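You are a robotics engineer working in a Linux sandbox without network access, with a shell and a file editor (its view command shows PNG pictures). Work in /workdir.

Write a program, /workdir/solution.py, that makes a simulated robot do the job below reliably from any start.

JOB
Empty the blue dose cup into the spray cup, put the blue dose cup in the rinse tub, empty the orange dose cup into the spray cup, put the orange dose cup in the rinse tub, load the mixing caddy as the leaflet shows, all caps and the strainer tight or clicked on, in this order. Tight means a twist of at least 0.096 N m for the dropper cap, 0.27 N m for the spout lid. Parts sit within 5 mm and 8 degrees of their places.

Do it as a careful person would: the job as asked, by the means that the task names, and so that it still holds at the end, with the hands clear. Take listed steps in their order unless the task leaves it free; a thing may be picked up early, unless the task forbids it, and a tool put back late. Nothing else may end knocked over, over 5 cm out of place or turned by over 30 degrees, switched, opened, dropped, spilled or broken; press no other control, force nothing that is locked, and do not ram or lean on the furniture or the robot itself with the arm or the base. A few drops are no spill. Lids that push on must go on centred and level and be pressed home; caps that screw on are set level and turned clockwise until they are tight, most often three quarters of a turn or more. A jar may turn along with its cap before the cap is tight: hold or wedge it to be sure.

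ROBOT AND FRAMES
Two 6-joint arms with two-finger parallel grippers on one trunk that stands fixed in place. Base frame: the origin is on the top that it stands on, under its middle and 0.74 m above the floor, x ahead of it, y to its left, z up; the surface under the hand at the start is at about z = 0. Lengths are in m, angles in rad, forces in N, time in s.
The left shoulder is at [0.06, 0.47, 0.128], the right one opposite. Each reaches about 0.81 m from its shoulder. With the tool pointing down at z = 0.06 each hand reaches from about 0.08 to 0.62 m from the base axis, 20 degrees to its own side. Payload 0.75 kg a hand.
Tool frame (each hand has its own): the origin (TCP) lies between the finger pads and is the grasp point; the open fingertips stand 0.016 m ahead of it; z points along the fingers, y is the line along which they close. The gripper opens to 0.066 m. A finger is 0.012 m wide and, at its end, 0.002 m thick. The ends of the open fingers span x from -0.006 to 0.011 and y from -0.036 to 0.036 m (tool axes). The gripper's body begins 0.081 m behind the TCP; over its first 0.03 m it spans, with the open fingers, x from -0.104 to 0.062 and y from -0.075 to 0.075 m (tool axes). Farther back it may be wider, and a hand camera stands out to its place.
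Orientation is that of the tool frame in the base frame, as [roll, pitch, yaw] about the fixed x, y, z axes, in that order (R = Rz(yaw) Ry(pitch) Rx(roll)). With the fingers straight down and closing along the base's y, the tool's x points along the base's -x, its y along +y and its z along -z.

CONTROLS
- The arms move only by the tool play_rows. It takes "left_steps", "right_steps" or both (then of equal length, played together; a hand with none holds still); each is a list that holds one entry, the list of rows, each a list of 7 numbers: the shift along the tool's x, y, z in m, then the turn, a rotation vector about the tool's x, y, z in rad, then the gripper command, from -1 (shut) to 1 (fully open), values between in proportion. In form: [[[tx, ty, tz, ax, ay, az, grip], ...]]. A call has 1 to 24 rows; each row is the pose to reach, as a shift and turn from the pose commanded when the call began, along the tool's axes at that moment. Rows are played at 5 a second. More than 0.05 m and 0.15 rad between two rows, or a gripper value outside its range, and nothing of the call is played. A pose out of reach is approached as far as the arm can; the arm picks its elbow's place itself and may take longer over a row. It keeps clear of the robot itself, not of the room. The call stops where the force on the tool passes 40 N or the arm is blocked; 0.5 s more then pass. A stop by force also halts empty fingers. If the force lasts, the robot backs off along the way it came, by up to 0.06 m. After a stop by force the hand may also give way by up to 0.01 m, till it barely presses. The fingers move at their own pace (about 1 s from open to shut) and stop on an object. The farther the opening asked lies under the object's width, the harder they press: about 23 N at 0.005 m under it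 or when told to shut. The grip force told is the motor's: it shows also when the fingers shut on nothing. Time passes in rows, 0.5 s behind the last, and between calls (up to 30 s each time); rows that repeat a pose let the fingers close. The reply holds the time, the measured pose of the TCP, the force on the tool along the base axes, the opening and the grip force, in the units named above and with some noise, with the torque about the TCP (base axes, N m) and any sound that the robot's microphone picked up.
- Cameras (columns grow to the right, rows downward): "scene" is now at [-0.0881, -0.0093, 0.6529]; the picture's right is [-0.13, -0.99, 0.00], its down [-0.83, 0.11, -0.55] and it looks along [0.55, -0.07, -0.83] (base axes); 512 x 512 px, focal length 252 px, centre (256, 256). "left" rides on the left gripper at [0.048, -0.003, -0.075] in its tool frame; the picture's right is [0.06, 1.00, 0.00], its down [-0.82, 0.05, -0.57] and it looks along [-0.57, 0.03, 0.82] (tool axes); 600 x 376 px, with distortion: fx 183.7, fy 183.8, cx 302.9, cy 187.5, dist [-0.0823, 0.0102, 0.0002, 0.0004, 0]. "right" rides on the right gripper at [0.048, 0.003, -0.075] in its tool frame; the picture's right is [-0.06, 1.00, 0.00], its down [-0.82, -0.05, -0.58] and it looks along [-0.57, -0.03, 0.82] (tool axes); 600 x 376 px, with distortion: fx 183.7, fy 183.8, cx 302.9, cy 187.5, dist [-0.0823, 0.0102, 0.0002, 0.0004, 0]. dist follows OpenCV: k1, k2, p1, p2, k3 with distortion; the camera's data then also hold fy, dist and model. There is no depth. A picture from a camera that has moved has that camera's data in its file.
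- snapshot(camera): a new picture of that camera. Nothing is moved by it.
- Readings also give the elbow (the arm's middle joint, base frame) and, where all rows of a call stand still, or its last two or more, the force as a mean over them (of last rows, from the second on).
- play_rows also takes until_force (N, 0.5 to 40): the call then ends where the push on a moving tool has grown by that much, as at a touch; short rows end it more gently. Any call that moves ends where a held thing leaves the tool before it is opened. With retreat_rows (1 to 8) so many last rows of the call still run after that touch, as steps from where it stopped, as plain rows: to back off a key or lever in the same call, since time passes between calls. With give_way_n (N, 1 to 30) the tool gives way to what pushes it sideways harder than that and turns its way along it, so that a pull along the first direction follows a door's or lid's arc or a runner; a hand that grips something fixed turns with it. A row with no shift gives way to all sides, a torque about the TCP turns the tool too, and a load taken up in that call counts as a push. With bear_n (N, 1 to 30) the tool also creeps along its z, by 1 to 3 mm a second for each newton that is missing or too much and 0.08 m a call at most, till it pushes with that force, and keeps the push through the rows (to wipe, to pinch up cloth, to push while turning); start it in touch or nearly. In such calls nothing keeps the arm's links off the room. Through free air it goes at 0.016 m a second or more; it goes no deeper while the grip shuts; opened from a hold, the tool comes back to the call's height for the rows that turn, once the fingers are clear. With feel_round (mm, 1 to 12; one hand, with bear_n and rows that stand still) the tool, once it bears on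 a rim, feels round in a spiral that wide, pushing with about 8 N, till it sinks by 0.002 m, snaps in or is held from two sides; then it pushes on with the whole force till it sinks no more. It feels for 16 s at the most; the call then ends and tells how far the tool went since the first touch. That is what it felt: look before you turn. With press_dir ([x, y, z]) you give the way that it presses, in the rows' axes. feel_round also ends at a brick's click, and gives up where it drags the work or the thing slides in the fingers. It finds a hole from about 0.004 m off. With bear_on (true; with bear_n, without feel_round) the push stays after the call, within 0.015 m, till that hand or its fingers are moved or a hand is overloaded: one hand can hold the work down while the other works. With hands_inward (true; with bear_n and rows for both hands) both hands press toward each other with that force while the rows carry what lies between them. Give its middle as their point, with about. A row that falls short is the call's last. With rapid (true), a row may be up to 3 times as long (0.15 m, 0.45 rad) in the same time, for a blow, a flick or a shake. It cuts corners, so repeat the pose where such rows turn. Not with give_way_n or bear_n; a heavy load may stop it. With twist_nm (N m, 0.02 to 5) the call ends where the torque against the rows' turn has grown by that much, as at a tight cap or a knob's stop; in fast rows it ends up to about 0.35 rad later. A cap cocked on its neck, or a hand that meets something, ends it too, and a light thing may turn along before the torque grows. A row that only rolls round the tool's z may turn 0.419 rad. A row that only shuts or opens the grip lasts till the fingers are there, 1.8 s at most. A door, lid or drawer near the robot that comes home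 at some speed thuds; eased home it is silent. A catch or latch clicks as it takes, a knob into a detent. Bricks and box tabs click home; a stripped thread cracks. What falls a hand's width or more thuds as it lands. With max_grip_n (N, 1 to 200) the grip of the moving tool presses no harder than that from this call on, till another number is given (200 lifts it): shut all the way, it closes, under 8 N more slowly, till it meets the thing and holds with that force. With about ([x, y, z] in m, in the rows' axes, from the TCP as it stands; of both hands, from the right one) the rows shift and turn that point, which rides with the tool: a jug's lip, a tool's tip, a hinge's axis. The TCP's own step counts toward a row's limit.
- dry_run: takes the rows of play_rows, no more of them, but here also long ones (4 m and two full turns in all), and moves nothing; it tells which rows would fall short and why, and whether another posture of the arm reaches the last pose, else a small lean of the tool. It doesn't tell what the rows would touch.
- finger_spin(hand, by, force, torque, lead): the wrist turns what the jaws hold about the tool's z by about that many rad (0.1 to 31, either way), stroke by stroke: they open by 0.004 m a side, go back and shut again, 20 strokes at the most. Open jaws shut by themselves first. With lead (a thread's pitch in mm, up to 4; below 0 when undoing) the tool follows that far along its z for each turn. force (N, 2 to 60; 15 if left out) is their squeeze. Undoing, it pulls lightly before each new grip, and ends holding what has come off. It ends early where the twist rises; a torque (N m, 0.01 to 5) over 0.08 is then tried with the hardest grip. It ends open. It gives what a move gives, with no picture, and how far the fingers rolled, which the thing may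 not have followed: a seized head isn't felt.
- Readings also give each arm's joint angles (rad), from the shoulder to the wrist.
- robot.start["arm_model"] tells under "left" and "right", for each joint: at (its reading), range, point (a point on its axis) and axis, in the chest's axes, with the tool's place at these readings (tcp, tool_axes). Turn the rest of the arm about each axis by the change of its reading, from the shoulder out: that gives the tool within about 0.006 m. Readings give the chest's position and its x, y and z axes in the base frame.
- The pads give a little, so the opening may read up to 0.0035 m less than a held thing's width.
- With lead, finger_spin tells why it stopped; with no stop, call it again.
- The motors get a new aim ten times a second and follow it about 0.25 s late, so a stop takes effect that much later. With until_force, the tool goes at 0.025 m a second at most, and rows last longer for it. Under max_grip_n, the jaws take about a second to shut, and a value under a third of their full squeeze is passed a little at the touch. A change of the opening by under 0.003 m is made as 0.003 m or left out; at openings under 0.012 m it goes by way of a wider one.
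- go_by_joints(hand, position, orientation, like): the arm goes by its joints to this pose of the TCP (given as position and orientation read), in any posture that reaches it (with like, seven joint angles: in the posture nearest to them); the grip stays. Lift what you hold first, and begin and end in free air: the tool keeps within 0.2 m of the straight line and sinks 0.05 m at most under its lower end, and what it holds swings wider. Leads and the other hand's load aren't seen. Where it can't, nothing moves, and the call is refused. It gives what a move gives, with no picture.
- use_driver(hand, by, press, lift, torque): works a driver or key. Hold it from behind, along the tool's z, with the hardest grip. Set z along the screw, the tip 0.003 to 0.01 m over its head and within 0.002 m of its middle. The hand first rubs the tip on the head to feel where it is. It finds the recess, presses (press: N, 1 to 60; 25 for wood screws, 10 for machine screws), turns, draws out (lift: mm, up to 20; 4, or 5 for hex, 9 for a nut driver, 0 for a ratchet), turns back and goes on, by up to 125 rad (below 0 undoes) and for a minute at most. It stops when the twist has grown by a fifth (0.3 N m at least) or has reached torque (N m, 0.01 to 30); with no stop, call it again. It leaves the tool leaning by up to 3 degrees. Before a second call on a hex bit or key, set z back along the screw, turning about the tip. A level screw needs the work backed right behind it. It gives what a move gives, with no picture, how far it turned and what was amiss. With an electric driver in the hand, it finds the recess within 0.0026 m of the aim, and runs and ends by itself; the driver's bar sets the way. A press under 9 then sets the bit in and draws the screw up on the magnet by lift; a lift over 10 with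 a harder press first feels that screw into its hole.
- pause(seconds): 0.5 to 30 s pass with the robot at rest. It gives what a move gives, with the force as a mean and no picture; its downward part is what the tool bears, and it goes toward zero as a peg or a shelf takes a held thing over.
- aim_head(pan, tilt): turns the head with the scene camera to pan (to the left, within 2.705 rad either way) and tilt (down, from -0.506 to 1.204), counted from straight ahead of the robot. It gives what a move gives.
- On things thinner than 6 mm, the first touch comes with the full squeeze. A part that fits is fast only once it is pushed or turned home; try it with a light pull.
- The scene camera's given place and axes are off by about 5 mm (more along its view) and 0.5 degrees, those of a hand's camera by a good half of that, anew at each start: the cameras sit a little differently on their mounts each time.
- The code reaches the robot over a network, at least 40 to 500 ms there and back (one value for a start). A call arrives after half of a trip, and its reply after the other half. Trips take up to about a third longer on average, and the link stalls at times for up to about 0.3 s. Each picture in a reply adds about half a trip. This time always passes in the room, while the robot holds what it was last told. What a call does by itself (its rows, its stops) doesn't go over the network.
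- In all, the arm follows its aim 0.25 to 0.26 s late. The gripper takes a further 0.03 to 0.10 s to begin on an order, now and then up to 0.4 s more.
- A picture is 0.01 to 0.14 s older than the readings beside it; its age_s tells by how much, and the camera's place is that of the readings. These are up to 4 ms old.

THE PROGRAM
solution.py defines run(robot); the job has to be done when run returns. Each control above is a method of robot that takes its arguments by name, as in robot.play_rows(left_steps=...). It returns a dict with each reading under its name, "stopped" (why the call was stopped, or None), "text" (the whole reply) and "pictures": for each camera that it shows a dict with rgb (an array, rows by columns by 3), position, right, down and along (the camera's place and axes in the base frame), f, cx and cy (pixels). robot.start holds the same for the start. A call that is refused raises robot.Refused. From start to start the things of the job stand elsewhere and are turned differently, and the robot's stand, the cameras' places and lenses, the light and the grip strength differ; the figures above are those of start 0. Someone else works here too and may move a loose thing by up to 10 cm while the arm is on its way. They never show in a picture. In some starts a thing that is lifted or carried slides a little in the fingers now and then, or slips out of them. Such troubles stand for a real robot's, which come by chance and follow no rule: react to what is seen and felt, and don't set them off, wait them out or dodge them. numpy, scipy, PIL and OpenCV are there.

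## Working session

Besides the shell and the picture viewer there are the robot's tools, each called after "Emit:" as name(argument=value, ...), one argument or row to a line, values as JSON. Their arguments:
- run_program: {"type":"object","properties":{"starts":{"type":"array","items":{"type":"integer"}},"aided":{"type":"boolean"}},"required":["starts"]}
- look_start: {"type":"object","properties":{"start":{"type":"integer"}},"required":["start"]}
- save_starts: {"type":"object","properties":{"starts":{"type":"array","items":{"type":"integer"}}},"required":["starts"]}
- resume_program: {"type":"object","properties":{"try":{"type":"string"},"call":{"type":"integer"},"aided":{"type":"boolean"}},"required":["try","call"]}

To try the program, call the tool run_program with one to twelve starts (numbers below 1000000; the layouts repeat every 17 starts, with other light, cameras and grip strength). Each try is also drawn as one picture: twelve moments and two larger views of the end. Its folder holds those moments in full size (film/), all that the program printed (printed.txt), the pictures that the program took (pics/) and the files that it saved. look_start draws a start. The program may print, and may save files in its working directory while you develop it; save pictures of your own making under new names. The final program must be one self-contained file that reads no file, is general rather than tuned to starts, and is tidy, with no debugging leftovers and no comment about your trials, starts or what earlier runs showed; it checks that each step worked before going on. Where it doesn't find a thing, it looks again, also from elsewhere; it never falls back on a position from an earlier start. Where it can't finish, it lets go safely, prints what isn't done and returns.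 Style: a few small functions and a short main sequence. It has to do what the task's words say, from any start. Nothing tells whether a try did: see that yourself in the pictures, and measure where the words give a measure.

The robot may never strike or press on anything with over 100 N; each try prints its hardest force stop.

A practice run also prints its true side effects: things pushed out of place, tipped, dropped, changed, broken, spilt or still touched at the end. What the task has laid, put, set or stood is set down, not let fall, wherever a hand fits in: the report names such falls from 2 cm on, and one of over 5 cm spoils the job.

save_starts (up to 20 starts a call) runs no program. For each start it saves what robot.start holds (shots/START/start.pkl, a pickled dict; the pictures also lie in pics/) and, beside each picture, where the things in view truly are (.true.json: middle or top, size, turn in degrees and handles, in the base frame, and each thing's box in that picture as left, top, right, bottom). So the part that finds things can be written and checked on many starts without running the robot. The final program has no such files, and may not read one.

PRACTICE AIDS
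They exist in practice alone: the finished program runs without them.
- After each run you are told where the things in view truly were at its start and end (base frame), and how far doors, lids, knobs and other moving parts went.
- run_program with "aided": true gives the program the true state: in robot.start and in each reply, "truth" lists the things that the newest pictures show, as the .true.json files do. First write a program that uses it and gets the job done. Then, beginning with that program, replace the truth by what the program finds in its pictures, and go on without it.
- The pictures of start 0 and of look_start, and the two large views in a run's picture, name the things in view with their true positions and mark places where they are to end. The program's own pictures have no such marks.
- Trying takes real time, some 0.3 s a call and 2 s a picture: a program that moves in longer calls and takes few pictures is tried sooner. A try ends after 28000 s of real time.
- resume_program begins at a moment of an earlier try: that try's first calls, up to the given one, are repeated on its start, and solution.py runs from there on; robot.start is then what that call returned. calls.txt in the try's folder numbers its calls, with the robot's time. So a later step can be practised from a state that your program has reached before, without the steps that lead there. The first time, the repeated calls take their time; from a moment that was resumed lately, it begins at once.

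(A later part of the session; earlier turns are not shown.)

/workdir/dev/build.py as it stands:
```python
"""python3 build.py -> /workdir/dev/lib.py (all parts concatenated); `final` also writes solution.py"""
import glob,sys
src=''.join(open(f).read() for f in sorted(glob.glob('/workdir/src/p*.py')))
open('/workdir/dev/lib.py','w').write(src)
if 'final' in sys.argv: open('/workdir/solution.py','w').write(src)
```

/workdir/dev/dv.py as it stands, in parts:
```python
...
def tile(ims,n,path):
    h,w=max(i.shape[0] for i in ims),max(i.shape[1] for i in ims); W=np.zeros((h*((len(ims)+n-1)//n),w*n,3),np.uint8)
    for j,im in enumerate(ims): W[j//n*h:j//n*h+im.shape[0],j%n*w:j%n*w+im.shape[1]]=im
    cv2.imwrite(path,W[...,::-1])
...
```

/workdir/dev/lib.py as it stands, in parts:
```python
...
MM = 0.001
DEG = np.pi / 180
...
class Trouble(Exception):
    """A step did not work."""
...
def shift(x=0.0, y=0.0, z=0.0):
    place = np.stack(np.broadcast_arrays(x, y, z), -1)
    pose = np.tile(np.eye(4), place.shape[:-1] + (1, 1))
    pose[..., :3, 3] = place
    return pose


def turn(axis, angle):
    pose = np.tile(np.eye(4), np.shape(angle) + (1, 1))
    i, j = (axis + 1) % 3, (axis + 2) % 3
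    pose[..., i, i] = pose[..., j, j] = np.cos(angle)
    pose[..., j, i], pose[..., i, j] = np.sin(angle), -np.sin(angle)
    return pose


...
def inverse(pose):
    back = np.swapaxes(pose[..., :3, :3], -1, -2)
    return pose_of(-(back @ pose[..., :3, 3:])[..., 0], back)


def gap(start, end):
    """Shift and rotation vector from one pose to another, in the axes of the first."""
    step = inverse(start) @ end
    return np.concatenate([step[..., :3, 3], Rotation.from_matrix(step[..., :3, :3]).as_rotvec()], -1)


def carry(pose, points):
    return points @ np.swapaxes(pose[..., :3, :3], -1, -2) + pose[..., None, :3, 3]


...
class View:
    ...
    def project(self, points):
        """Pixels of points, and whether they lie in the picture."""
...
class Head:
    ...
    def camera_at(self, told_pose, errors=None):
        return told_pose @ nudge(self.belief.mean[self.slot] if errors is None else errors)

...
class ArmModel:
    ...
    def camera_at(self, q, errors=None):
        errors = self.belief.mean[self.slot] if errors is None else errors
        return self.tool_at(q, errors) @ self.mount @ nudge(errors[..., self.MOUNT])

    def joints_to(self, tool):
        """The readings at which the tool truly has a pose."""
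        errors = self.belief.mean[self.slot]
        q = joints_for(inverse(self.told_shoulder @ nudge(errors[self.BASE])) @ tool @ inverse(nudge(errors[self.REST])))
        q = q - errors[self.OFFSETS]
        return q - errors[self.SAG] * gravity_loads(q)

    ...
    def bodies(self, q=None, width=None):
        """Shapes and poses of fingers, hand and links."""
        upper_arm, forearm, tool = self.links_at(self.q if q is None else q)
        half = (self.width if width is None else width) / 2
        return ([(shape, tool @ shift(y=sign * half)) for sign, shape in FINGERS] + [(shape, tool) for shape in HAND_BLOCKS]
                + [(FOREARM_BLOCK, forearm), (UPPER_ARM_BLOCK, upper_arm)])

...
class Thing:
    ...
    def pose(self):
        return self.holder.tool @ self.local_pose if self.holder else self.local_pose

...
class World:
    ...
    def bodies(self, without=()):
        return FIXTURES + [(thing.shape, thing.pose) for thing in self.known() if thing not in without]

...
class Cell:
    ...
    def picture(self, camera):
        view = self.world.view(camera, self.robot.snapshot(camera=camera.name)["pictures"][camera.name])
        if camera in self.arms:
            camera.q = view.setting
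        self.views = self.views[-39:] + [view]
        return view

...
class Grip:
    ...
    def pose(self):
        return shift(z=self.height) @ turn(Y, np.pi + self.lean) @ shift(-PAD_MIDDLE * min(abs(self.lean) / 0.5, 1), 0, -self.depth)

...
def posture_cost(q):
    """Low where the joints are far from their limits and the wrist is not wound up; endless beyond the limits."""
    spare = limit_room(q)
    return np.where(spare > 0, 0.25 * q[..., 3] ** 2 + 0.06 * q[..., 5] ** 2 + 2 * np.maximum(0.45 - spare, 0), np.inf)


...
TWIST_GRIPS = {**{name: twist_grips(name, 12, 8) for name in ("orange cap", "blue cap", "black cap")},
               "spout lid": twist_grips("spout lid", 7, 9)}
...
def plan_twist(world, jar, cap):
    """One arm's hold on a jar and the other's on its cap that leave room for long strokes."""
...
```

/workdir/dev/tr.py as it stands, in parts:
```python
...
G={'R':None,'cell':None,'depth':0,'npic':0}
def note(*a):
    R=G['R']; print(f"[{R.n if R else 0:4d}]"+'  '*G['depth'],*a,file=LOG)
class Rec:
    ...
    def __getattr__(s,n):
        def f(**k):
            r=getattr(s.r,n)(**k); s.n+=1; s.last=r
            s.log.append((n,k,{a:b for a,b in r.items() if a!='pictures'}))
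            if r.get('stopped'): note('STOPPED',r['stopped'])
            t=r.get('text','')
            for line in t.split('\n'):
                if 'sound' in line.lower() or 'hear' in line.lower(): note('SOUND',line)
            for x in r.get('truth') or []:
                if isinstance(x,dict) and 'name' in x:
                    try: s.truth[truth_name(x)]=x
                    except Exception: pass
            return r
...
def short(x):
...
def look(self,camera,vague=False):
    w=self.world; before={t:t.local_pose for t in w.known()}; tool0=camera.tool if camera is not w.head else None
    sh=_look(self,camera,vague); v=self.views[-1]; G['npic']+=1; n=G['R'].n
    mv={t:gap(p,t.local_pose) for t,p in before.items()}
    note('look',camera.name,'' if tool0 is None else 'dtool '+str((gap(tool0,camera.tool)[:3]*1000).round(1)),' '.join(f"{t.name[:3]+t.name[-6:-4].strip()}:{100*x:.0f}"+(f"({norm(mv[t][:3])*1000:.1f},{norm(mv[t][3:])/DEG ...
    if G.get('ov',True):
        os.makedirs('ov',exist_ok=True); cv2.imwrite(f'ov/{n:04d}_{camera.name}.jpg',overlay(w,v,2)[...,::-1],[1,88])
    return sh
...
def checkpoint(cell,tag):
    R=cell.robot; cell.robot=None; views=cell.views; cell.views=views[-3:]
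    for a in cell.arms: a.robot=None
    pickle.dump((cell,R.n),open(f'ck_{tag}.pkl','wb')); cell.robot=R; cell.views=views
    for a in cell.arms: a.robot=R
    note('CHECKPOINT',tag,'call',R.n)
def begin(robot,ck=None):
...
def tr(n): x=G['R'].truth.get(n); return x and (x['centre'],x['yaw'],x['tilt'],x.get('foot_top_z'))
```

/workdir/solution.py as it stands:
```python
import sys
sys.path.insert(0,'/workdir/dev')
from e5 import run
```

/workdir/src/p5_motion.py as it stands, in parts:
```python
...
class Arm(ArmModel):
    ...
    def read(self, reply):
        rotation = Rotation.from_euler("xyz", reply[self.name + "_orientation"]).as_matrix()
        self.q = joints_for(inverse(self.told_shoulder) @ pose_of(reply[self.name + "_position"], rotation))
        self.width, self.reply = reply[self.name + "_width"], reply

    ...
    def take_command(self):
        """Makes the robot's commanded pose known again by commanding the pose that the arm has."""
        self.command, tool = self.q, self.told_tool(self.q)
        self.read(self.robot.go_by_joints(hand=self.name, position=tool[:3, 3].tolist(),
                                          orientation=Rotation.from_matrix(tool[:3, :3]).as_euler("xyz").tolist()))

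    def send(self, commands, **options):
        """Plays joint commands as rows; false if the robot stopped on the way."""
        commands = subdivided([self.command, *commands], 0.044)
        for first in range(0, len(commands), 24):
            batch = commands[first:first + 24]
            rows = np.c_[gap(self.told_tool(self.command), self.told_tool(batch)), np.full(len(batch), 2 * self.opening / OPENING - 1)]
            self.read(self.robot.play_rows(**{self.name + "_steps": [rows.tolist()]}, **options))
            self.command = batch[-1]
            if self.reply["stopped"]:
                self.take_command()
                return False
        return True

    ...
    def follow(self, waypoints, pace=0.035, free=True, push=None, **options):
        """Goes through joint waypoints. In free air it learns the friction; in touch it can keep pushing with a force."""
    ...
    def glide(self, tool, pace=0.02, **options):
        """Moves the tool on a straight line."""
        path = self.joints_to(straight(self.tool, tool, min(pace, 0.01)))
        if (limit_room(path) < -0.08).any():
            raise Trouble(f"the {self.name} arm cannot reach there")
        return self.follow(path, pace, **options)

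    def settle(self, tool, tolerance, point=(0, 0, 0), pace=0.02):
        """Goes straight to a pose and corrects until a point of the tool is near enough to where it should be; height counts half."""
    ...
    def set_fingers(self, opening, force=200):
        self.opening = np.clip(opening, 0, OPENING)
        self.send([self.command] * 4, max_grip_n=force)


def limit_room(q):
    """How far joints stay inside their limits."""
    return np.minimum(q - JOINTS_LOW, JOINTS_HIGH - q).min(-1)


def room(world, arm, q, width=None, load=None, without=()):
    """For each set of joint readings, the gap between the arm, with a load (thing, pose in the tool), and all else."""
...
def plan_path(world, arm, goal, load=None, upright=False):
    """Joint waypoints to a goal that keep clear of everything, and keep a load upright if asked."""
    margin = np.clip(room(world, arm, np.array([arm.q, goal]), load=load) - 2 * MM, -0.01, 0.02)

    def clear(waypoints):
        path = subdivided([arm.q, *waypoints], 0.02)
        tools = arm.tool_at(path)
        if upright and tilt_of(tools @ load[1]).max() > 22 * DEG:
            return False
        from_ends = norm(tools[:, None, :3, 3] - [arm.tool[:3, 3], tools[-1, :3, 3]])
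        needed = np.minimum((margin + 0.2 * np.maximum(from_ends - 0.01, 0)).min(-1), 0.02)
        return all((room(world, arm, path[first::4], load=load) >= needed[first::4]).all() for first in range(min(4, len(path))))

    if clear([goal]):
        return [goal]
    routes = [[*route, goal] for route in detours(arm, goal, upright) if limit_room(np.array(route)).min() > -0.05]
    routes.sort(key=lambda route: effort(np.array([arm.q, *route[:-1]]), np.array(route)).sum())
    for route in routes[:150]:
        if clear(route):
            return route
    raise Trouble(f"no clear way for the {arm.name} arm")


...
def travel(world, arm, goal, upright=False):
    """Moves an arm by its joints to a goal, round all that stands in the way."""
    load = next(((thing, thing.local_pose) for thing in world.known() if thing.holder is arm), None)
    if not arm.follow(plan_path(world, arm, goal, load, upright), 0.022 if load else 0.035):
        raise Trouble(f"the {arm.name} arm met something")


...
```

```bash
cd /workdir/dev; python3 - <<'EOF'
from dv import *
L=pickle.load(open('../runs/012_start0/log.pkl','rb'))
known=('clock','left_','right_','chest','head','taken','right joints','left joints')
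for i,(n,k,r) in enumerate(L[1:26],161):
    ex=[l for l in r['text'].split('\n') if not l.startswith(known)]
    print(i,n,r.get('right_position'),ex,[x for x in r if x not in L[1][2] and x not in('taken',)])
EOF
ls ../runs/012_start0/film
```

```text
161 play_rows [0.3747, -0.1113, 0.1305] [] []
162 play_rows [0.3745, -0.1112, 0.1306] [] []
163 play_rows [0.3743, -0.1094, 0.1775] [] []
164 snapshot None [] []
165 snapshot None [] []
166 play_rows [0.2728, -0.4708, 0.3332] [] []
167 play_rows [0.2727, -0.4706, 0.3334] [] ["left joints allow a turn about the tool's z of"]
168 play_rows [0.2727, -0.4706, 0.3335] [] ["left joints allow a turn about the tool's z of"]
169 snapshot None [] []
170 play_rows [0.2726, -0.4706, 0.3336] [] ["left joints allow a turn about the tool's z of"]
171 play_rows [0.2726, -0.4705, 0.3337] [] ["left joints allow a turn about the tool's z of"]
172 play_rows [0.2725, -0.4706, 0.3338] [] ["left joints allow a turn about the tool's z of"]
173 play_rows [0.2725, -0.4706, 0.3338] [] ["left joints allow a turn about the tool's z of"]
174 play_rows [0.2724, -0.4706, 0.3339] [] ["left joints allow a turn about the tool's z of"]
175 play_rows [0.2724, -0.4706, 0.3339] [] ["left joints allow a turn about the tool's z of"]
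176 play_rows [0.2724, -0.4706, 0.334] [] ["left joints allow a turn about the tool's z of"]
177 snapshot None [] []
178 play_rows [0.422, -0.1947, 0.2393] ['right hand out of reach, approached as far as the arm can: row 13 (row 13: joint 5 at its end (1 is at the shoulder); short by 0.022 m and 0.035 rad)'] ['right hand out of reach, approached as far as the arm can']
179 snapshot None [] []
180 play_rows [0.4282, -0.2053, 0.2397] ['right hand out of reach, approached as far as the arm can: row 1 (row 1: joint 5 at its end (1 is at the shoulder); short by 0.012 m and 0.017 rad)'] ['right hand out of reach, approached as far as the arm can']
181 play_rows [0.432, -0.2206, 0.2541] ['right hand out of reach, approached as far as the arm can: row 1 (row 1: joint 5 at its end (1 is at the shoulder); short by 0.012 m and 0.017 rad)'] ['right hand out of reach, approached as far as the arm can']
182 play_rows [0.4339, -0.2292, 0.2602] ['right hand out of reach, approached as far as the arm can: row 1 (row 1: joint 5 at its end (1 is at the shoulder); short by 0.032 m and 0.035 rad)'] ['right hand out of reach, approached as far as the arm can']
183 play_rows [0.436, -0.2378, 0.2679] ['right hand out of reach, approached as far as the arm can: row 1 (row 1: joint 5 at its end (1 is at the shoulder); short by 0.028 m and 0.035 rad)'] ['right hand out of reach, approached as far as the arm can']
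184 play_rows [0.4341, -0.2419, 0.2771] [] []
185 play_rows [0.4341, -0.242, 0.2776] ['right hand out of reach, approached as far as the arm can: row 1 (row 1: joint 5 at its end (1 is at the shoulder); short by 0.039 m and 0.052 rad)'] ['right hand out of reach, approached as far as the arm can']
00_299s.png
01_350s.png
02_387s.png
03_453s.png
04_519s.png
05_580s.png
06_651s.png
07_712s.png
08_768s.png
09_820s.png
10_830s.png
11_850s.png
```

View /workdir/runs/012_start0/ov/0177_left.jpg

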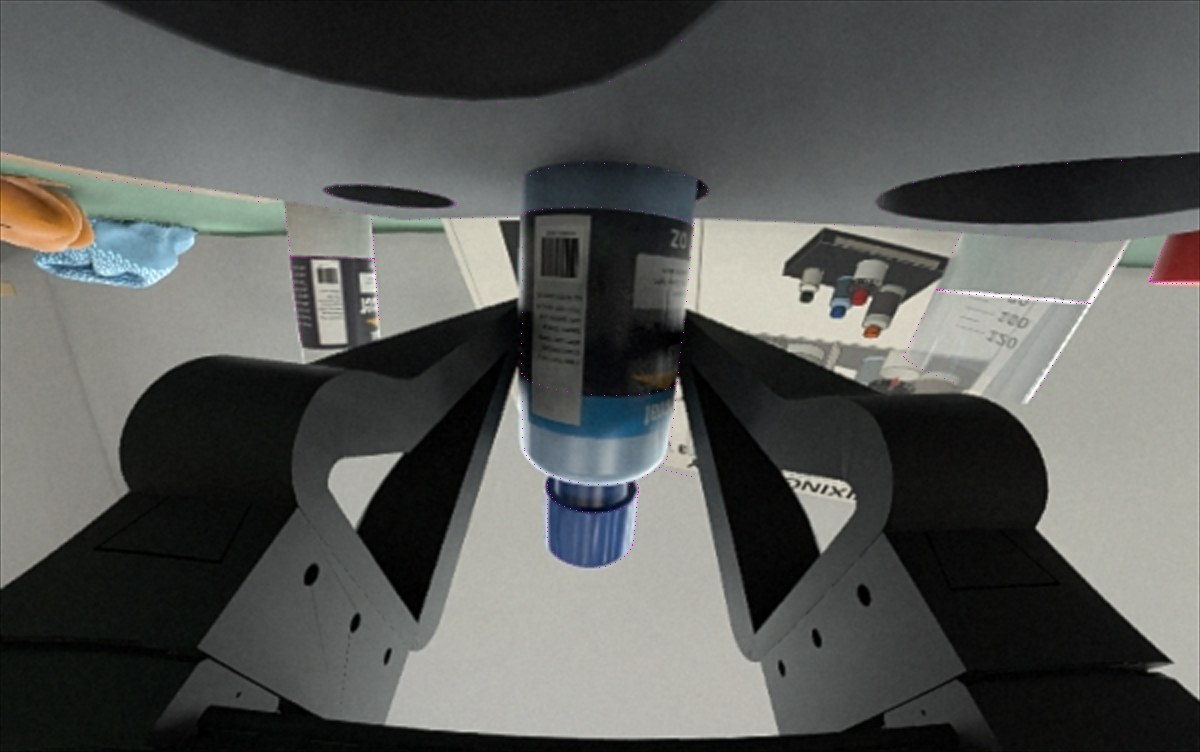

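```bash
cd /workdir/dev; python3 - <<'EOF'
from dv import *
L=pickle.load(open('../runs/012_start0/log.pkl','rb'))
for i in (18,20,21): print(L[i][2]['right_joint angles'])
S=pickle.load(open('../shots/0/start.pkl','rb')); print([j['range'] for j in S['arm_model']['right']['joints']] if 'joints' in S['arm_model']['right'] else S['arm_model']['right'])
cell,n=pickle.load(open('../runs/012_start0/ck_held.pkl','rb')); w=cell.world
sc,h,tw=plan_twist(w,w['gloss'],w['blue cap']); a=tw.arm
print(a.joints_to(w['blue cap'].pose@tw.poses)); print(a.joints_to(w['blue cap'].pose@tw.poses[0]@shift(z=-.03)))
EOF
```

```text
[0.613, 0.644, 0.0, 0.595, 0.106, 2.19, 0.281]
[0.585, 0.646, 0.0, 0.593, 0.108, 2.199, 0.276]
[0.55, 0.606, 0.0, 0.609, 0.112, 2.196, 0.269]
{'at': [0.0014, -0.3365, 0.0, 1.58389, -0.0014, 1.90171, -0.00349], 'range': [[-3.05433, 3.05433], [-1.81514, 1.22173], [0.0, 0.0], [0.03491, 3.10669], [-3.05433, 3.05433], [-1.8326, 2.19911], [-3.05433, 3.05433]], 'point': [[0.06, -0.47, -0.048], [0.06, -0.47, 0.0], [0.06, -0.47, 0.0], [0.0172, -0.4701, 0.3029], [0.2068, -0.4698, 0.3664], [0.3016, -0.4697, 0.3982], [0.3008, -0.4698, 0.2935]], 'axis': [[0.0, 0.0, 1.0], [-0.0014, 1.0, 0.0], [0.0, 0.0, 0.0], [-0.0014, 1.0, 0.0], [0.9482, 0.0014, 0.3178], [-0.001, 1.0, -0.0014], [-0.0076, -0.0014, -1.0]], 'slides': [False, False, False, False, False, False, False], 'tcp': [0.3002, -0.4699, 0.1985], 'tool_axes': [[-1.0, -0.0037, 0.0068], [-0.0037, 1.0, -0.0014], [-0.0068, -0.0014, -1.0]]}
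[[0.7795 0.7673 0.7571 0.1688 1.9828 0.4918]
 [0.7601 0.7271 0.8303 0.2122 1.9199 0.646 ]
 [0.7427 0.6825 0.91   0.2499 1.8484 0.7957]
 [0.7277 0.6354 0.9929 0.2818 1.7707 0.9424]
 [0.7156 0.587  1.0765 0.3077 1.6885 1.0877]
 [0.707  0.5384 1.1589 0.3276 1.6035 1.2334]
 [0.7022 0.4904 1.2384 0.3407 1.5169 1.3817]
 [0.7018 0.4439 1.3138 0.3462 1.4302 1.5346]
 [0.7061 0.3998 1.3837 0.3428 1.3448 1.6947]
 [0.7153 0.3591 1.4469 0.3289 1.2626 1.8643]]
[0.7708 0.88   0.4508 0.1839 2.1748 0.5222]
```

```bash
cd /workdir; python3 - <<'EOF'
p='/workdir/src/p5_motion.py'; s=open(p).read()
s=s.replace('''            if self.reply["stopped"]:
''','''            if self.reply["stopped"] or "out of reach" in self.reply["text"]:
''')
s=s.replace('''    margin = np.clip(room(world, arm, np.array([arm.q, goal]), load=load) - 2 * MM, -0.01, 0.02)
''','''    if limit_room(goal) < -0.05:
        raise Trouble(f"the {arm.name} arm cannot reach there")
    margin = np.clip(room(world, arm, np.array([arm.q, goal]), load=load) - 2 * MM, -0.01, 0.02)
''')
s=s.replace("if (limit_room(path) < -0.08).any():","if (limit_room(path) < -0.05).any():")
open(p,'w').write(s)
p='/workdir/dev/tr.py'; s=open(p).read()
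s=s.replace("if 'sound' in line.lower() or 'hear' in line.lower(): note('SOUND',line)","if not line.startswith(('clock','left_','right_','chest','head','taken','right joints','left joints')) and line.strip(): note('TEXT',line[:200])")
open(p,'w').write(s)
EOF
cd dev; python3 build.py; cat > e6.py <<'EOF'
from tr import *
@guarded
def run(robot):
    cell=begin(robot,'012_start0/ck_held.pkl'); w=cell.world; G['R'].n=177
    ho,arm=cell.arms; arm.take_command(); arm.learned*=0
    t=w['blue cap']; b=w['gloss']
    g=[x for x in TWIST_GRIPS['blue cap'] if abs(x.lean-20*DEG)<.01][0]
    sc,h,tw=plan_twist(w,b,t); note(h.arm.name,short(h.grip),tw.arm.name,short(tw.grip),len(tw.poses))
    axis=t.pose; tw.poses=tw.poses[1:]
    travel(w,arm,arm.joints_to(axis@tw.poses[4]@shift(z=-.03))); cell.look(arm); axis=t.pose; arm.settle(axis@tw.poses[4],.001);arm.follow(arm.joints_to(axis@tw.poses[4::-1]))
    checkpoint(cell,'held')
    def st(tag):
        g=gap(axis@T,arm.tool)
        s=f"{tag} err{(g*1000).round(0)} T{arm.reply[arm.name+'_ft_torque'][2]} {ho.reply[ho.name+'_ft_torque'][2]} {(1000*(arm.command-arm.q)).round(0)}"
        cell.picture(w.head); note(s,tr('gloss')[1:3],tr('blue cap')[:2],tr('caddy')[0][:2],'rel',(tr('gloss')[1]-tr('blue cap')[1])%360)
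    for k in range(8):
        T=tw.poses[0]; arm.settle(axis@T,.001); arm.set_fingers(0); st('grip')
        for i in range(2,len(tw.poses),2):
            T=tw.poses[i]; assert arm.follow(arm.joints_to(axis@tw.poses[i-1:i+1]),.02,free=False); st('turn')
        arm.set_fingers(tw.grip.width+.01); arm.follow(arm.joints_to(axis@tw.poses[::-1]))
    checkpoint(cell,'end')
EOF
sed -i 's/from e[0-9]* import/from e6 import/' ../solution.py
```

```text
(no output)
```

Emit:
resume_program(
  try="012_start0",
  call=177,
  aided=true,
)

```text
start 0: the program ran to its end; ended at 530 s after 122 calls; force stops 0; side effects: mx gloss is still touched; picture: runs/013_start0/film.png
truly, at the start (base frame, m): blue dose cup middle [0.354, 0.075, 0.03], turned -21.0 degrees; spray cup middle [0.48, 0.043, 0.045], turned 119.0 degrees; rinse tub inside top [0.322, 0.349, 0.004], turned -71.0 degrees; orange dose cup middle [0.566, 0.284, 0.022], turned -128.0 degrees; mixing caddy middle [0.336, -0.1, 0.016], turned -90.0 degrees; reducer dropper middle [0.458, -0.338, 0.082], turned 135.0 degrees; gloss dropper middle [0.333, -0.378, 0.067], turned -90.0 degrees; paint dropper middle [0.266, -0.489, 0.049], turned -98.0 degrees; dropper cap middle [0.509, -0.433, 0.01], turned 20.0 degrees; dropper cap middle [0.245, -0.295, 0.018], turned 90.0 degrees; dropper cap middle [0.475, -0.137, 0.01], turned -108.0 degrees; spout lid middle [0.194, 0.203, 0.022], turned -176.0 degrees; paint strainer middle [0.234, -0.04, 0.007], turned -22.0 degrees; dust cap middle [0.565, 0.18, 0.014], turned -24.0 degrees; cup board middle [0.336, 0.15, 0.004], turned -90.0 degrees; polishing cloth middle [0.338, -0.624, 0.017], its own corners [[0.346, -0.633, 0.001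], [0.391, -0.539, 0.001], [0.364, -0.552, 0.034], [0.264, -0.756, 0.001]], 26% lying open
truly, at the end (base frame, m): blue dose cup middle [0.354, 0.075, 0.03], turned -21.0 degrees; spray cup middle [0.48, 0.043, 0.045], turned 119.0 degrees; orange dose cup middle [0.566, 0.284, 0.022], turned -128.0 degrees; mixing caddy middle [0.335, -0.102, 0.016], turned -90.0 degrees; reducer dropper middle [0.458, -0.338, 0.082], turned 135.0 degrees; gloss dropper middle [0.372, -0.108, 0.07], turned -172.0 degrees; paint dropper middle [0.266, -0.489, 0.049], turned -98.0 degrees; dropper cap middle [0.509, -0.433, 0.01], turned 20.0 degrees; dropper cap middle [0.372, -0.108, 0.123], turned -54.0 degrees; dropper cap middle [0.475, -0.137, 0.01], turned -108.0 degrees; spout lid middle [0.194, 0.203, 0.022], turned -176.0 degrees; paint strainer middle [0.234, -0.04, 0.007], turned -22.0 degrees; dust cap middle [0.565, 0.18, 0.014], turned -24.0 degrees; mixing leaflet middle [0.626, -0.1, 0.133], turned -90.0 degrees; bottle board middle [0.336, -0.34, 0.004], turned -90.0 degrees; cup board middle [0.336, 0.15, 0.004], turned -90.0 degrees
RESUME MISMATCH right [ 0.6145  1.0933 -1.0579  0.1055  0.2922  0.2891]
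real 139 cpu 5 calls 299
```

```bash
cd /workdir/runs/013_start0; cat out.txt | grep -v "fingers\|settle" | cut -c1-230 | sed 's/  */ /g'
```

```text
[ 178] left grip(h62,l-70) right grip(h12,l20) 10
[ 180] look right dtool [-0.7 0.5 0.2] 
[ 183] CHECKPOINT held call 183
[ 191] grip err[ 0. -0. -0. -2. 1. 1.] T0.02 -0.11 [ 1. -27. -5. -1. 2. 1.] (-172.0, 0) ([0.372, -0.107, 0.124], -62.0) [0.336, -0.1] rel 250.0
[ 193] turn err[ 0. 0. 0. 2. 2. -1.] T0.1 -0.11 [ 1. -29. -0. 1. -2. 3.] (-172.0, 0) ([0.372, -0.107, 0.123], -82.0) [0.336, -0.101] rel 270.0
[ 195] turn err[ 0. -1. 0. -2. -1. 2.] T0.07 -0.11 [ 1. -21. -12. 2. 8. 1.] (-172.0, 0) ([0.372, -0.107, 0.123], -102.0) [0.336, -0.101] rel 290.0
[ 197] turn err[-0. -1. -0. 1. 1. 0.] T0.06 -0.11 [ 2. -22. -7. 0. 2. 3.] (-172.0, 0) ([0.372, -0.107, 0.123], -122.0) [0.336, -0.101] rel 310.0
[ 199] turn err[-0. 0. 0. 3. -5. -1.] T-0.01 -0.11 [ 0. -25. -1. 5. -3. 1.] (-172.0, 0) ([0.372, -0.106, 0.123], -142.0) [0.336, -0.101] rel 330.0
[ 205] grip err[ 0. -0. 1. -2. 1. -0.] T0.0 -0.11 [ 0. -23. -16. 0. 8. 4.] (-172.0, 0) ([0.372, -0.107, 0.124], -142.0) [0.336, -0.101] rel 330.0
[ 207] turn err[ 0. -0. 1. 3. 5. -1.] T0.07 -0.11 [ 0. -27. -5. -0. 0. 4.] (-172.0, 0) ([0.372, -0.107, 0.124], -162.0) [0.335, -0.101] rel 350.0
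[ 209] turn err[-0. -1. 1. 3. 1. -0.] T0.11 -0.11 [ 0. -24. -7. 2. 3. 4.] (-172.0, 0) ([0.372, -0.107, 0.124], 178.0) [0.335, -0.101] rel 10.0
[ 211] turn err[-1. -1. 1. 5. 2. 1.] T-0.01 -0.11 [ 1. -23. -7. 0. 1. 4.] (-172.0, 0) ([0.372, -0.107, 0.124], 157.0) [0.335, -0.101] rel 31.0
[ 213] turn err[-1. -0. 1. 5. -3. 0.] T0.16 -0.11 [ 1. -23. -4. 3. -1. 3.] (-172.0, 0) ([0.372, -0.107, 0.123], 137.0) [0.335, -0.101] rel 51.0
[ 218] grip err[ 1. -0. -0. 0. 2. -1.] T-0.03 -0.11 [ -1. -27. -7. 1. 2. 3.] (-172.0, 0) ([0.372, -0.108, 0.124], 137.0) [0.335, -0.101] rel 51.0
[ 220] turn err[ 0. -0. -0. 0. 1. -2.] T0.1 -0.11 [ -0. -26. -7. 1. 2. 4.] (-172.0, 0) ([0.372, -0.107, 0.124], 117.0) [0.335, -0.101] rel 71.0
[ 222] turn err[-0. 0. -0. 1. 1. -0.] T0.02 -0.11 [ 0. -26. -3. 1. 0. 3.] (-172.0, 0) ([0.373, -0.107, 0.124], 97.0) [0.335, -0.101] rel 91.0
[ 224] turn err[-0. -0. -1. 2. -1. 2.] T-0.13 -0.11 [ 1. -23. -4. 3. -2. 1.] (-172.0, 0) ([0.372, -0.107, 0.124], 77.0) [0.335, -0.101] rel 111.0
[ 226] turn err[-0. -0. -1. -1. -4. 4.] T-0.01 -0.11 [ -1. -21. -5. 7. 0. -4.] (-172.0, 0) ([0.372, -0.107, 0.123], 57.0) [0.335, -0.102] rel 131.0
[ 231] grip err[ 0. 0. -1. 2. 0. -3.] T-0.02 -0.11 [ -1. -31. 3. 3. -4. 2.] (-172.0, 0) ([0.373, -0.107, 0.124], 57.0) [0.335, -0.102] rel 131.0
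[ 233] turn err[ 1. -1. -1. -1. 1. 3.] T-0.02 -0.11 [ -0. -22. -8. 1. 1. -2.] (-172.0, 0) ([0.372, -0.108, 0.124], 36.0) [0.335, -0.102] rel 152.0
[ 235] turn err[-0. -1. -0. 1. 4. 2.] T0.06 -0.11 [ 1. -25. -3. -0. -2. 1.] (-172.0, 1) ([0.372, -0.107, 0.123], 17.0) [0.335, -0.102] rel 171.0
[ 237] turn err[-0. -1. -0. -2. 2. -1.] T0.08 -0.11 [ 0. -20. -8. 1. 3. 4.] (-172.0, 1) ([0.372, -0.107, 0.123], -3.0) [0.335, -0.102] rel 191.0
[ 239] turn err[-1. -0. -0. 3. 2. 2.] T-0.05 -0.11 [ 2. -22. -4. -1. -2. 2.] (-172.0, 1) ([0.372, -0.107, 0.123], -23.0) [0.335, -0.102] rel 211.0
[ 248] grip err[ 1. -0. 0. -1. 1. -0.] T-0.03 -0.11 [ 0. -23. -15. 1. 4. 2.] (-172.0, 0) ([0.372, -0.108, 0.123], -23.0) [0.335, -0.102] rel 211.0
[ 250] turn err[ 0. -1. 1. -0. -0. -7.] T0.25 -0.11 [ 1. -21. -18. 3. 6. 10.] (-172.0, 0) ([0.372, -0.108, 0.123], -42.0) [0.335, -0.102] rel 230.0
[ 252] turn err[ 0. -1. 1. -0. -3. -26.] T0.35 -0.11 [ -1. -18. -20. 5. 7. 27.] (-172.0, 0) ([0.372, -0.108, 0.123], -54.0) [0.335, -0.102] rel 242.0
[ 254] turn err[ 0. -1. 0. 2. 1. -13.] T0.19 -0.11 [ 0. -21. -13. 1. 1. 14.] (-172.0, 0) ([0.372, -0.108, 0.123], -54.0) [0.335, -0.102] rel 242.0
[ 256] turn err[ 3. -1. 1. 2. 4. -10.] T-0.04 -0.11 [ -4. -22. -8. -2. 1. 8.] (-172.0, 0) ([0.371, -0.108, 0.123], -54.0) [0.335, -0.102] rel 242.0
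[ 261] grip err[-1. -0. -1. 1. -2. 1.] T0.02 -0.11 [ 1. -31. 3. 5. -4. 0.] (-172.0, 0) ([0.372, -0.108, 0.123], -54.0) [0.335, -0.102] rel 242.0
[ 263] turn err[ 1. -1. -0. 3. -1. -15.] T0.31 -0.11 [ 0. -26. -5. 4. -3. 16.] (-172.0, 0) ([0.371, -0.108, 0.123], -54.0) [0.335, -0.102] rel 242.0
[ 265] turn err[ 3. -2. 0. -5. -1. -20.] T0.25 -0.11 [ -3. -12. -25. 1. 12. 20.] (-172.0, 1) ([0.371, -0.109, 0.124], -55.0) [0.335, -0.102] rel 243.0
[ 267] turn err[ 3. -2. 0. -1. 5. -13.] T0.15 -0.11 [ -3. -20. -10. -3. 2. 12.] (-172.0, 0) ([0.371, -0.108, 0.123], -54.0) [0.335, -0.102] rel 242.0
[ 269] turn err[ 4. -3. 1. 3. 11. -19.] T0.38 -0.11 [ -6. -23. -4. -9. 1. 18.] (-172.0, 1) ([0.371, -0.109, 0.123], -55.0) [0.335, -0.102] rel 243.0
[ 275] grip err[-0. -1. 1. -1. -0. -0.] T0.04 -0.11 [ 1. -27. -19. 3. 10. 4.] (-172.0, 0) ([0.372, -0.108, 0.123], -54.0) [0.335, -0.102] rel 242.0
[ 277] turn err[ 1. -1. 1. 5. -1. -18.] T0.25 -0.11 [ -2. -22. -23. 5. 7. 19.] (-172.0, 1) ([0.372, -0.108, 0.123], -54.0) [0.335, -0.102] rel 242.0
[ 279] turn err[ 2. -0. 1. 5. -2. -20.] T0.13 -0.11 [ -4. -27. -12. 5. 2. 16.] (-172.0, 1) ([0.372, -0.108, 0.123], -54.0) [0.335, -0.102] rel 242.0
[ 281] turn err[ 2. -1. 0. 1. 0. -15.] T0.03 -0.11 [ -4. -22. -15. 1. 4. 11.] (-172.0, 0) ([0.372, -0.108, 0.124], -54.0) [0.335, -0.102] rel 242.0
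[ 283] turn err[ 4. -2. 1. 3. 7. -21.] T0.31 -0.11 [ -7. -23. -11. -5. 6. 17.] (-172.0, 1) ([0.371, -0.109, 0.124], -55.0) [0.335, -0.102] rel 243.0
[ 289] grip err[ 0. -1. -1. 4. -2. -1.] T0.04 -0.11 [ -2. -29. -5. 6. -2. -0.] (-172.0, 0) ([0.372, -0.108, 0.124], -54.0) [0.335, -0.102] rel 242.0
[ 291] turn err[ 0. -1. -1. 1. -3. -17.] T0.28 -0.11 [ -1. -24. -10. 4. -1. 16.] (-172.0, 0) ([0.372, -0.108, 0.124], -54.0) [0.335, -0.102] rel 242.0
[ 293] turn err[ 0. -2. -1. 4. -3. -27.] T0.44 -0.11 [ -2. -23. -9. 6. -4. 25.] (-172.0, 0) ([0.372, -0.108, 0.124], -54.0) [0.335, -0.102] rel 242.0
[ 295] turn err[ 0. -1. -1. -1. 0. -15.] T0.32 -0.11 [ -1. -22. -9. 1. -0. 14.] (-172.0, 0) ([0.372, -0.108, 0.123], -54.0) [0.335, -0.102] rel 242.0
[ 297] turn err[ 1. -1. -0. -3. 7. -11.] T0.04 -0.11 [ -3. -19. -13. -5. 7. 11.] (-172.0, 0) ([0.371, -0.108, 0.123], -54.0) [0.335, -0.102] rel 242.0
[ 299] CHECKPOINT end call 299
```

```bash
cd /workdir/dev; cat > e7.py <<'EOF'
from tr import *
@guarded
def run(robot):
    G['old']=1; G['ov']=False
    cell=begin(robot,'008_start0/ck_survey.pkl'); w=cell.world
    L,Rr=cell.arms; out=[]
    T=shift(.3,-.16,.2)@turn(Y,np.pi)
    # left camera level with the right hand, looking along -y
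    best=None
    for roll in (0,np.pi/2,np.pi,-np.pi/2):
        for ti in (70,80,90,100):
            tool=shift(.3,-.16,.29)@turn(Z,-np.pi/2)@turn(Y,np.pi-ti*DEG)@turn(Z,roll)@shift(-.02,0,-.2); q=L.joints_to(tool)
            c=L.camera_at(q)[:3,3]; e=abs(c[0]-.3)+abs(c[2]-.29)+(posture_cost(q))*.01
            if best is None or e<best[0]: best=e,q
    travel(w,Rr,Rr.joints_to(T)); travel(w,L,best[1]); cell.look(L)
    for a,op in ((0,.066),(np.pi/2,.066),(np.pi,.03),(-np.pi/2,.03)):
        Rr.opening=op; q=Rr.joints_to(T@turn(Z,a)); Rr.follow([q]); v=cell.picture(L); out.append((v,Rr.tool,Rr.bodies()))
    for v,_,_ in out: v.camera=None
    pickle.dump(out,open('hand.pkl','wb'))
EOF
sed -i 's/from e[0-9]* import/from e7 import/' ../solution.py
```

```text
(no output)
```

Emit:
resume_program(
  try="008_start0",
  call=45,
)

```text
start 0: the program ran to its end; ended at 144 s after 13 calls; force stops 0; side effects: none; picture: runs/014_start0/film.png
truly, at the start (base frame, m): blue dose cup middle [0.354, 0.075, 0.03], turned -21.0 degrees; spray cup middle [0.48, 0.043, 0.045], turned 119.0 degrees; rinse tub inside top [0.322, 0.349, 0.004], turned -71.0 degrees; orange dose cup middle [0.566, 0.284, 0.022], turned -128.0 degrees; mixing caddy middle [0.336, -0.1, 0.016], turned -90.0 degrees; reducer dropper middle [0.458, -0.338, 0.082], turned 135.0 degrees; gloss dropper middle [0.333, -0.378, 0.067], turned -90.0 degrees; paint dropper middle [0.266, -0.489, 0.049], turned -98.0 degrees; dropper cap middle [0.509, -0.433, 0.01], turned 20.0 degrees; dropper cap middle [0.245, -0.295, 0.018], turned 90.0 degrees; dropper cap middle [0.475, -0.137, 0.01], turned -108.0 degrees; spout lid middle [0.194, 0.203, 0.022], turned -176.0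 degrees; paint strainer middle [0.234, -0.04, 0.007], turned -22.0 degrees; dust cap middle [0.565, 0.18, 0.014], turned -24.0 degrees; cup board middle [0.336, 0.15, 0.004], turned -90.0 degrees; polishing cloth middle [0.338, -0.624, 0.017], its own corners [[0.346, -0.633, 0.001], [0.391, -0.539, 0.001], [0.364, -0.552, 0.034], [0.264, -0.756, 0.001]], 26% lying open
truly, at the end (base frame, m): blue dose cup middle [0.354, 0.075, 0.03], turned -21.0 degrees; spray cup middle [0.48, 0.043, 0.045], turned 119.0 degrees; rinse tub inside top [0.322, 0.349, 0.004], turned -71.0 degrees; orange dose cup middle [0.566, 0.284, 0.022], turned -128.0 degrees; mixing caddy middle [0.336, -0.1, 0.016], turned -90.0 degrees; reducer dropper middle [0.458, -0.338, 0.082], turned 135.0 degrees; gloss dropper middle [0.333, -0.378, 0.067], turned -90.0 degrees; paint dropper middle [0.266, -0.489, 0.049], turned -98.0 degrees; dropper cap middle [0.509, -0.433, 0.01], turned 20.0 degrees; dropper cap middle [0.245, -0.295, 0.018], turned 90.0 degrees; dropper cap middle [0.475, -0.137, 0.01], turned -108.0 degrees; spout lid middle [0.194, 0.203, 0.022], turned -176.0 degrees; paint strainer middle [0.234, -0.04, 0.007], turned -22.0 degrees; dust cap middle [0.565, 0.18, 0.014], turned -24.0 degrees; bottle board middle [0.336, -0.34, 0.004], turned -90.0 degrees; mixing leaflet middle [0.626, -0.1, 0.133], turned -90.0 degrees
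real 20 cpu 2 calls 58
```

```bash
cd /workdir/dev; cat ../runs/014_start0/out.txt; cat > h1.py <<'EOF'
from dv import *
out=pickle.load(open('../runs/014_start0/hand.pkl','rb')); ims=[]
for i,(v,T,B) in enumerate(out):
    e=carry(inverse(T),v.eye[None])[0]; print(e)
    ax=0 if abs(e[1])>abs(e[0]) else 1; S=2.4
    u,z=np.meshgrid(np.arange(-130,130,1/S),np.arange(-190,30,1/S)); P=np.zeros(u.shape+(3,)); P[...,ax]=u/1000; P[...,2]=z/1000
    px,_=v.project(carry(T,P.reshape(-1,3))); im=cv2.remap(v.rgb,px.reshape(u.shape+(2,)).astype(np.float32),None,cv2.INTER_CUBIC)
    im=(255*(im/255.)**.55).astype(np.uint8)
    def f(p): 
        p=e+(p-e)*(e[1-ax]/(e[1-ax]-p[1-ax])); return (int((p[ax]*1000+130)*S),int((p[2]*1000+190)*S))
    for sh,p in B[:-2]:
        C=carry(inverse(T)@p,sh.corners.reshape(-1,3))
        for a,b in [(k,(k+1)%4) for k in range(4)]+[(4+k,4+(k+1)%4) for k in range(4)]+[(k,k+4) for k in range(4)]: cv2.line(im,f(C[a]),f(C[b]),(255,0,255),1)
    for g in range(-120,130,20): cv2.putText(im,str(g),(int((g+130)*S)-8,im.shape[0]-8),0,.33,(255,0,0)); im[-5:,int((g+130)*S)]=(255,0,0)
    for g in range(-180,30,20): cv2.putText(im,str(g),(6,int((g+190)*S)+3),0,.33,(255,0,0)); im[int((g+190)*S),:5]=(255,0,0)
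    ims.append(im)
tile(ims,2,'/tmp/h.png')
EOF
python3 h1.py
```

```text
[  49] look left dtool [ 0.5 -1.6  1.8] reded:89(1.0,0.0)
[ 0.0052  0.2788 -0.1081]
[ 0.2793 -0.0006 -0.106 ]
[-0.0055 -0.2775 -0.1135]
[-0.2787  0.0026 -0.1054]
```

View /tmp/h.png

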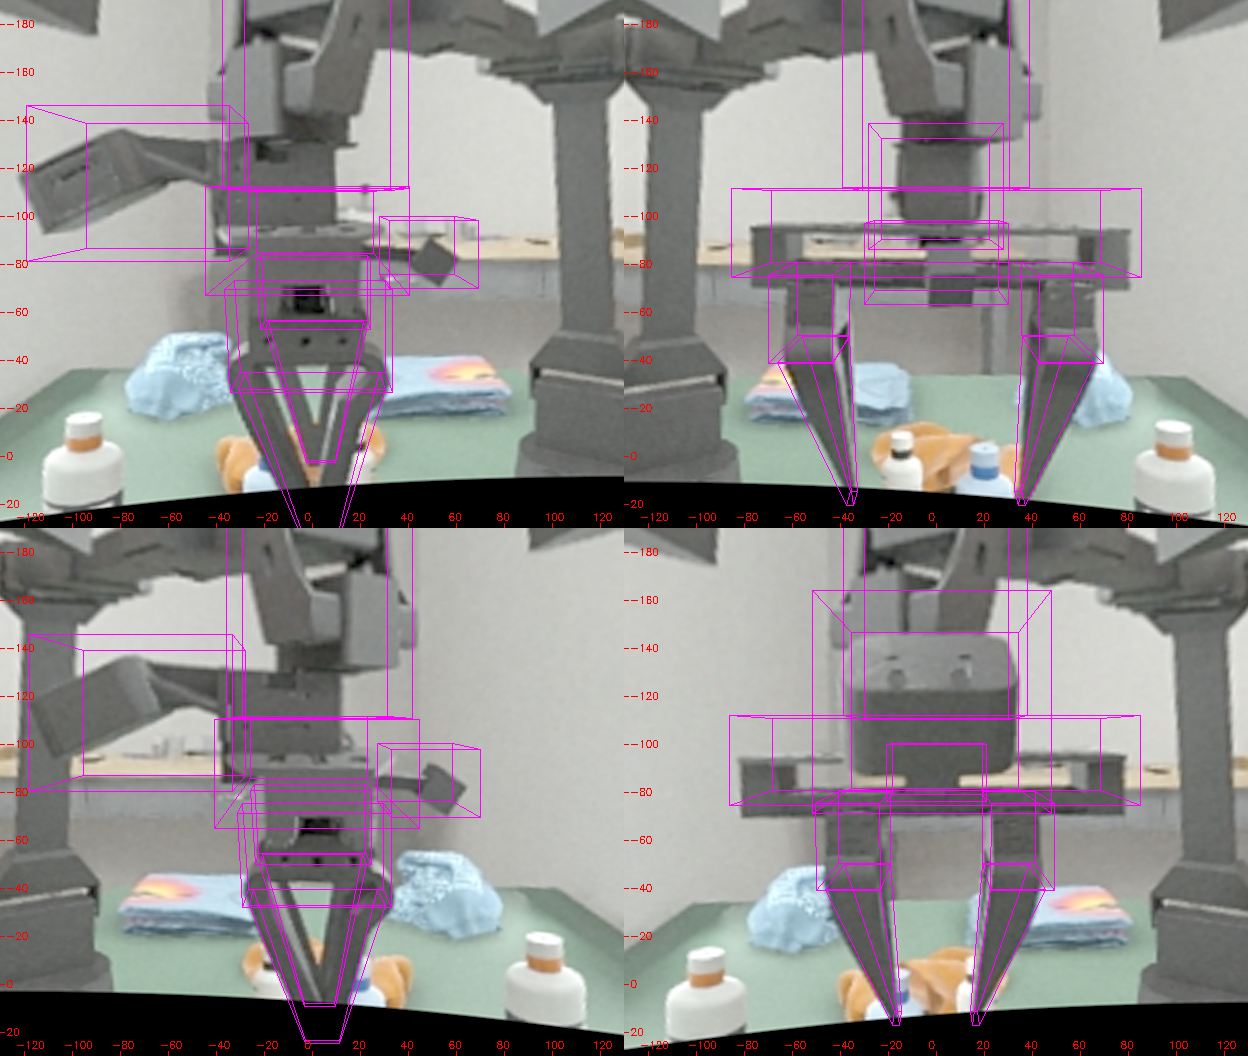

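```bash
cd /workdir/dev; wc -l src/*.py; cat src/p1_geometry.py src/p2b_things.py
```

```text
wc: 'src/*.py': No such file or directory
cat: src/p1_geometry.py: No such file or directory
cat: src/p2b_things.py: No such file or directory
```

```bash
cd /workdir/dev; cat src/p2_shapes.py src/p3_vision.py
```

```text
cat: src/p2_shapes.py: No such file or directory
cat: src/p3_vision.py: No such file or directory
```

```bash
cd /workdir/dev; cat src/p4_world.py
```

```text
cat: src/p4_world.py: No such file or directory
```

```bash
cd /workdir/dev; cat src/p5_motion.py src/p6_looking.py
```

```text
cat: src/p5_motion.py: No such file or directory
cat: src/p6_looking.py: No such file or directory
```

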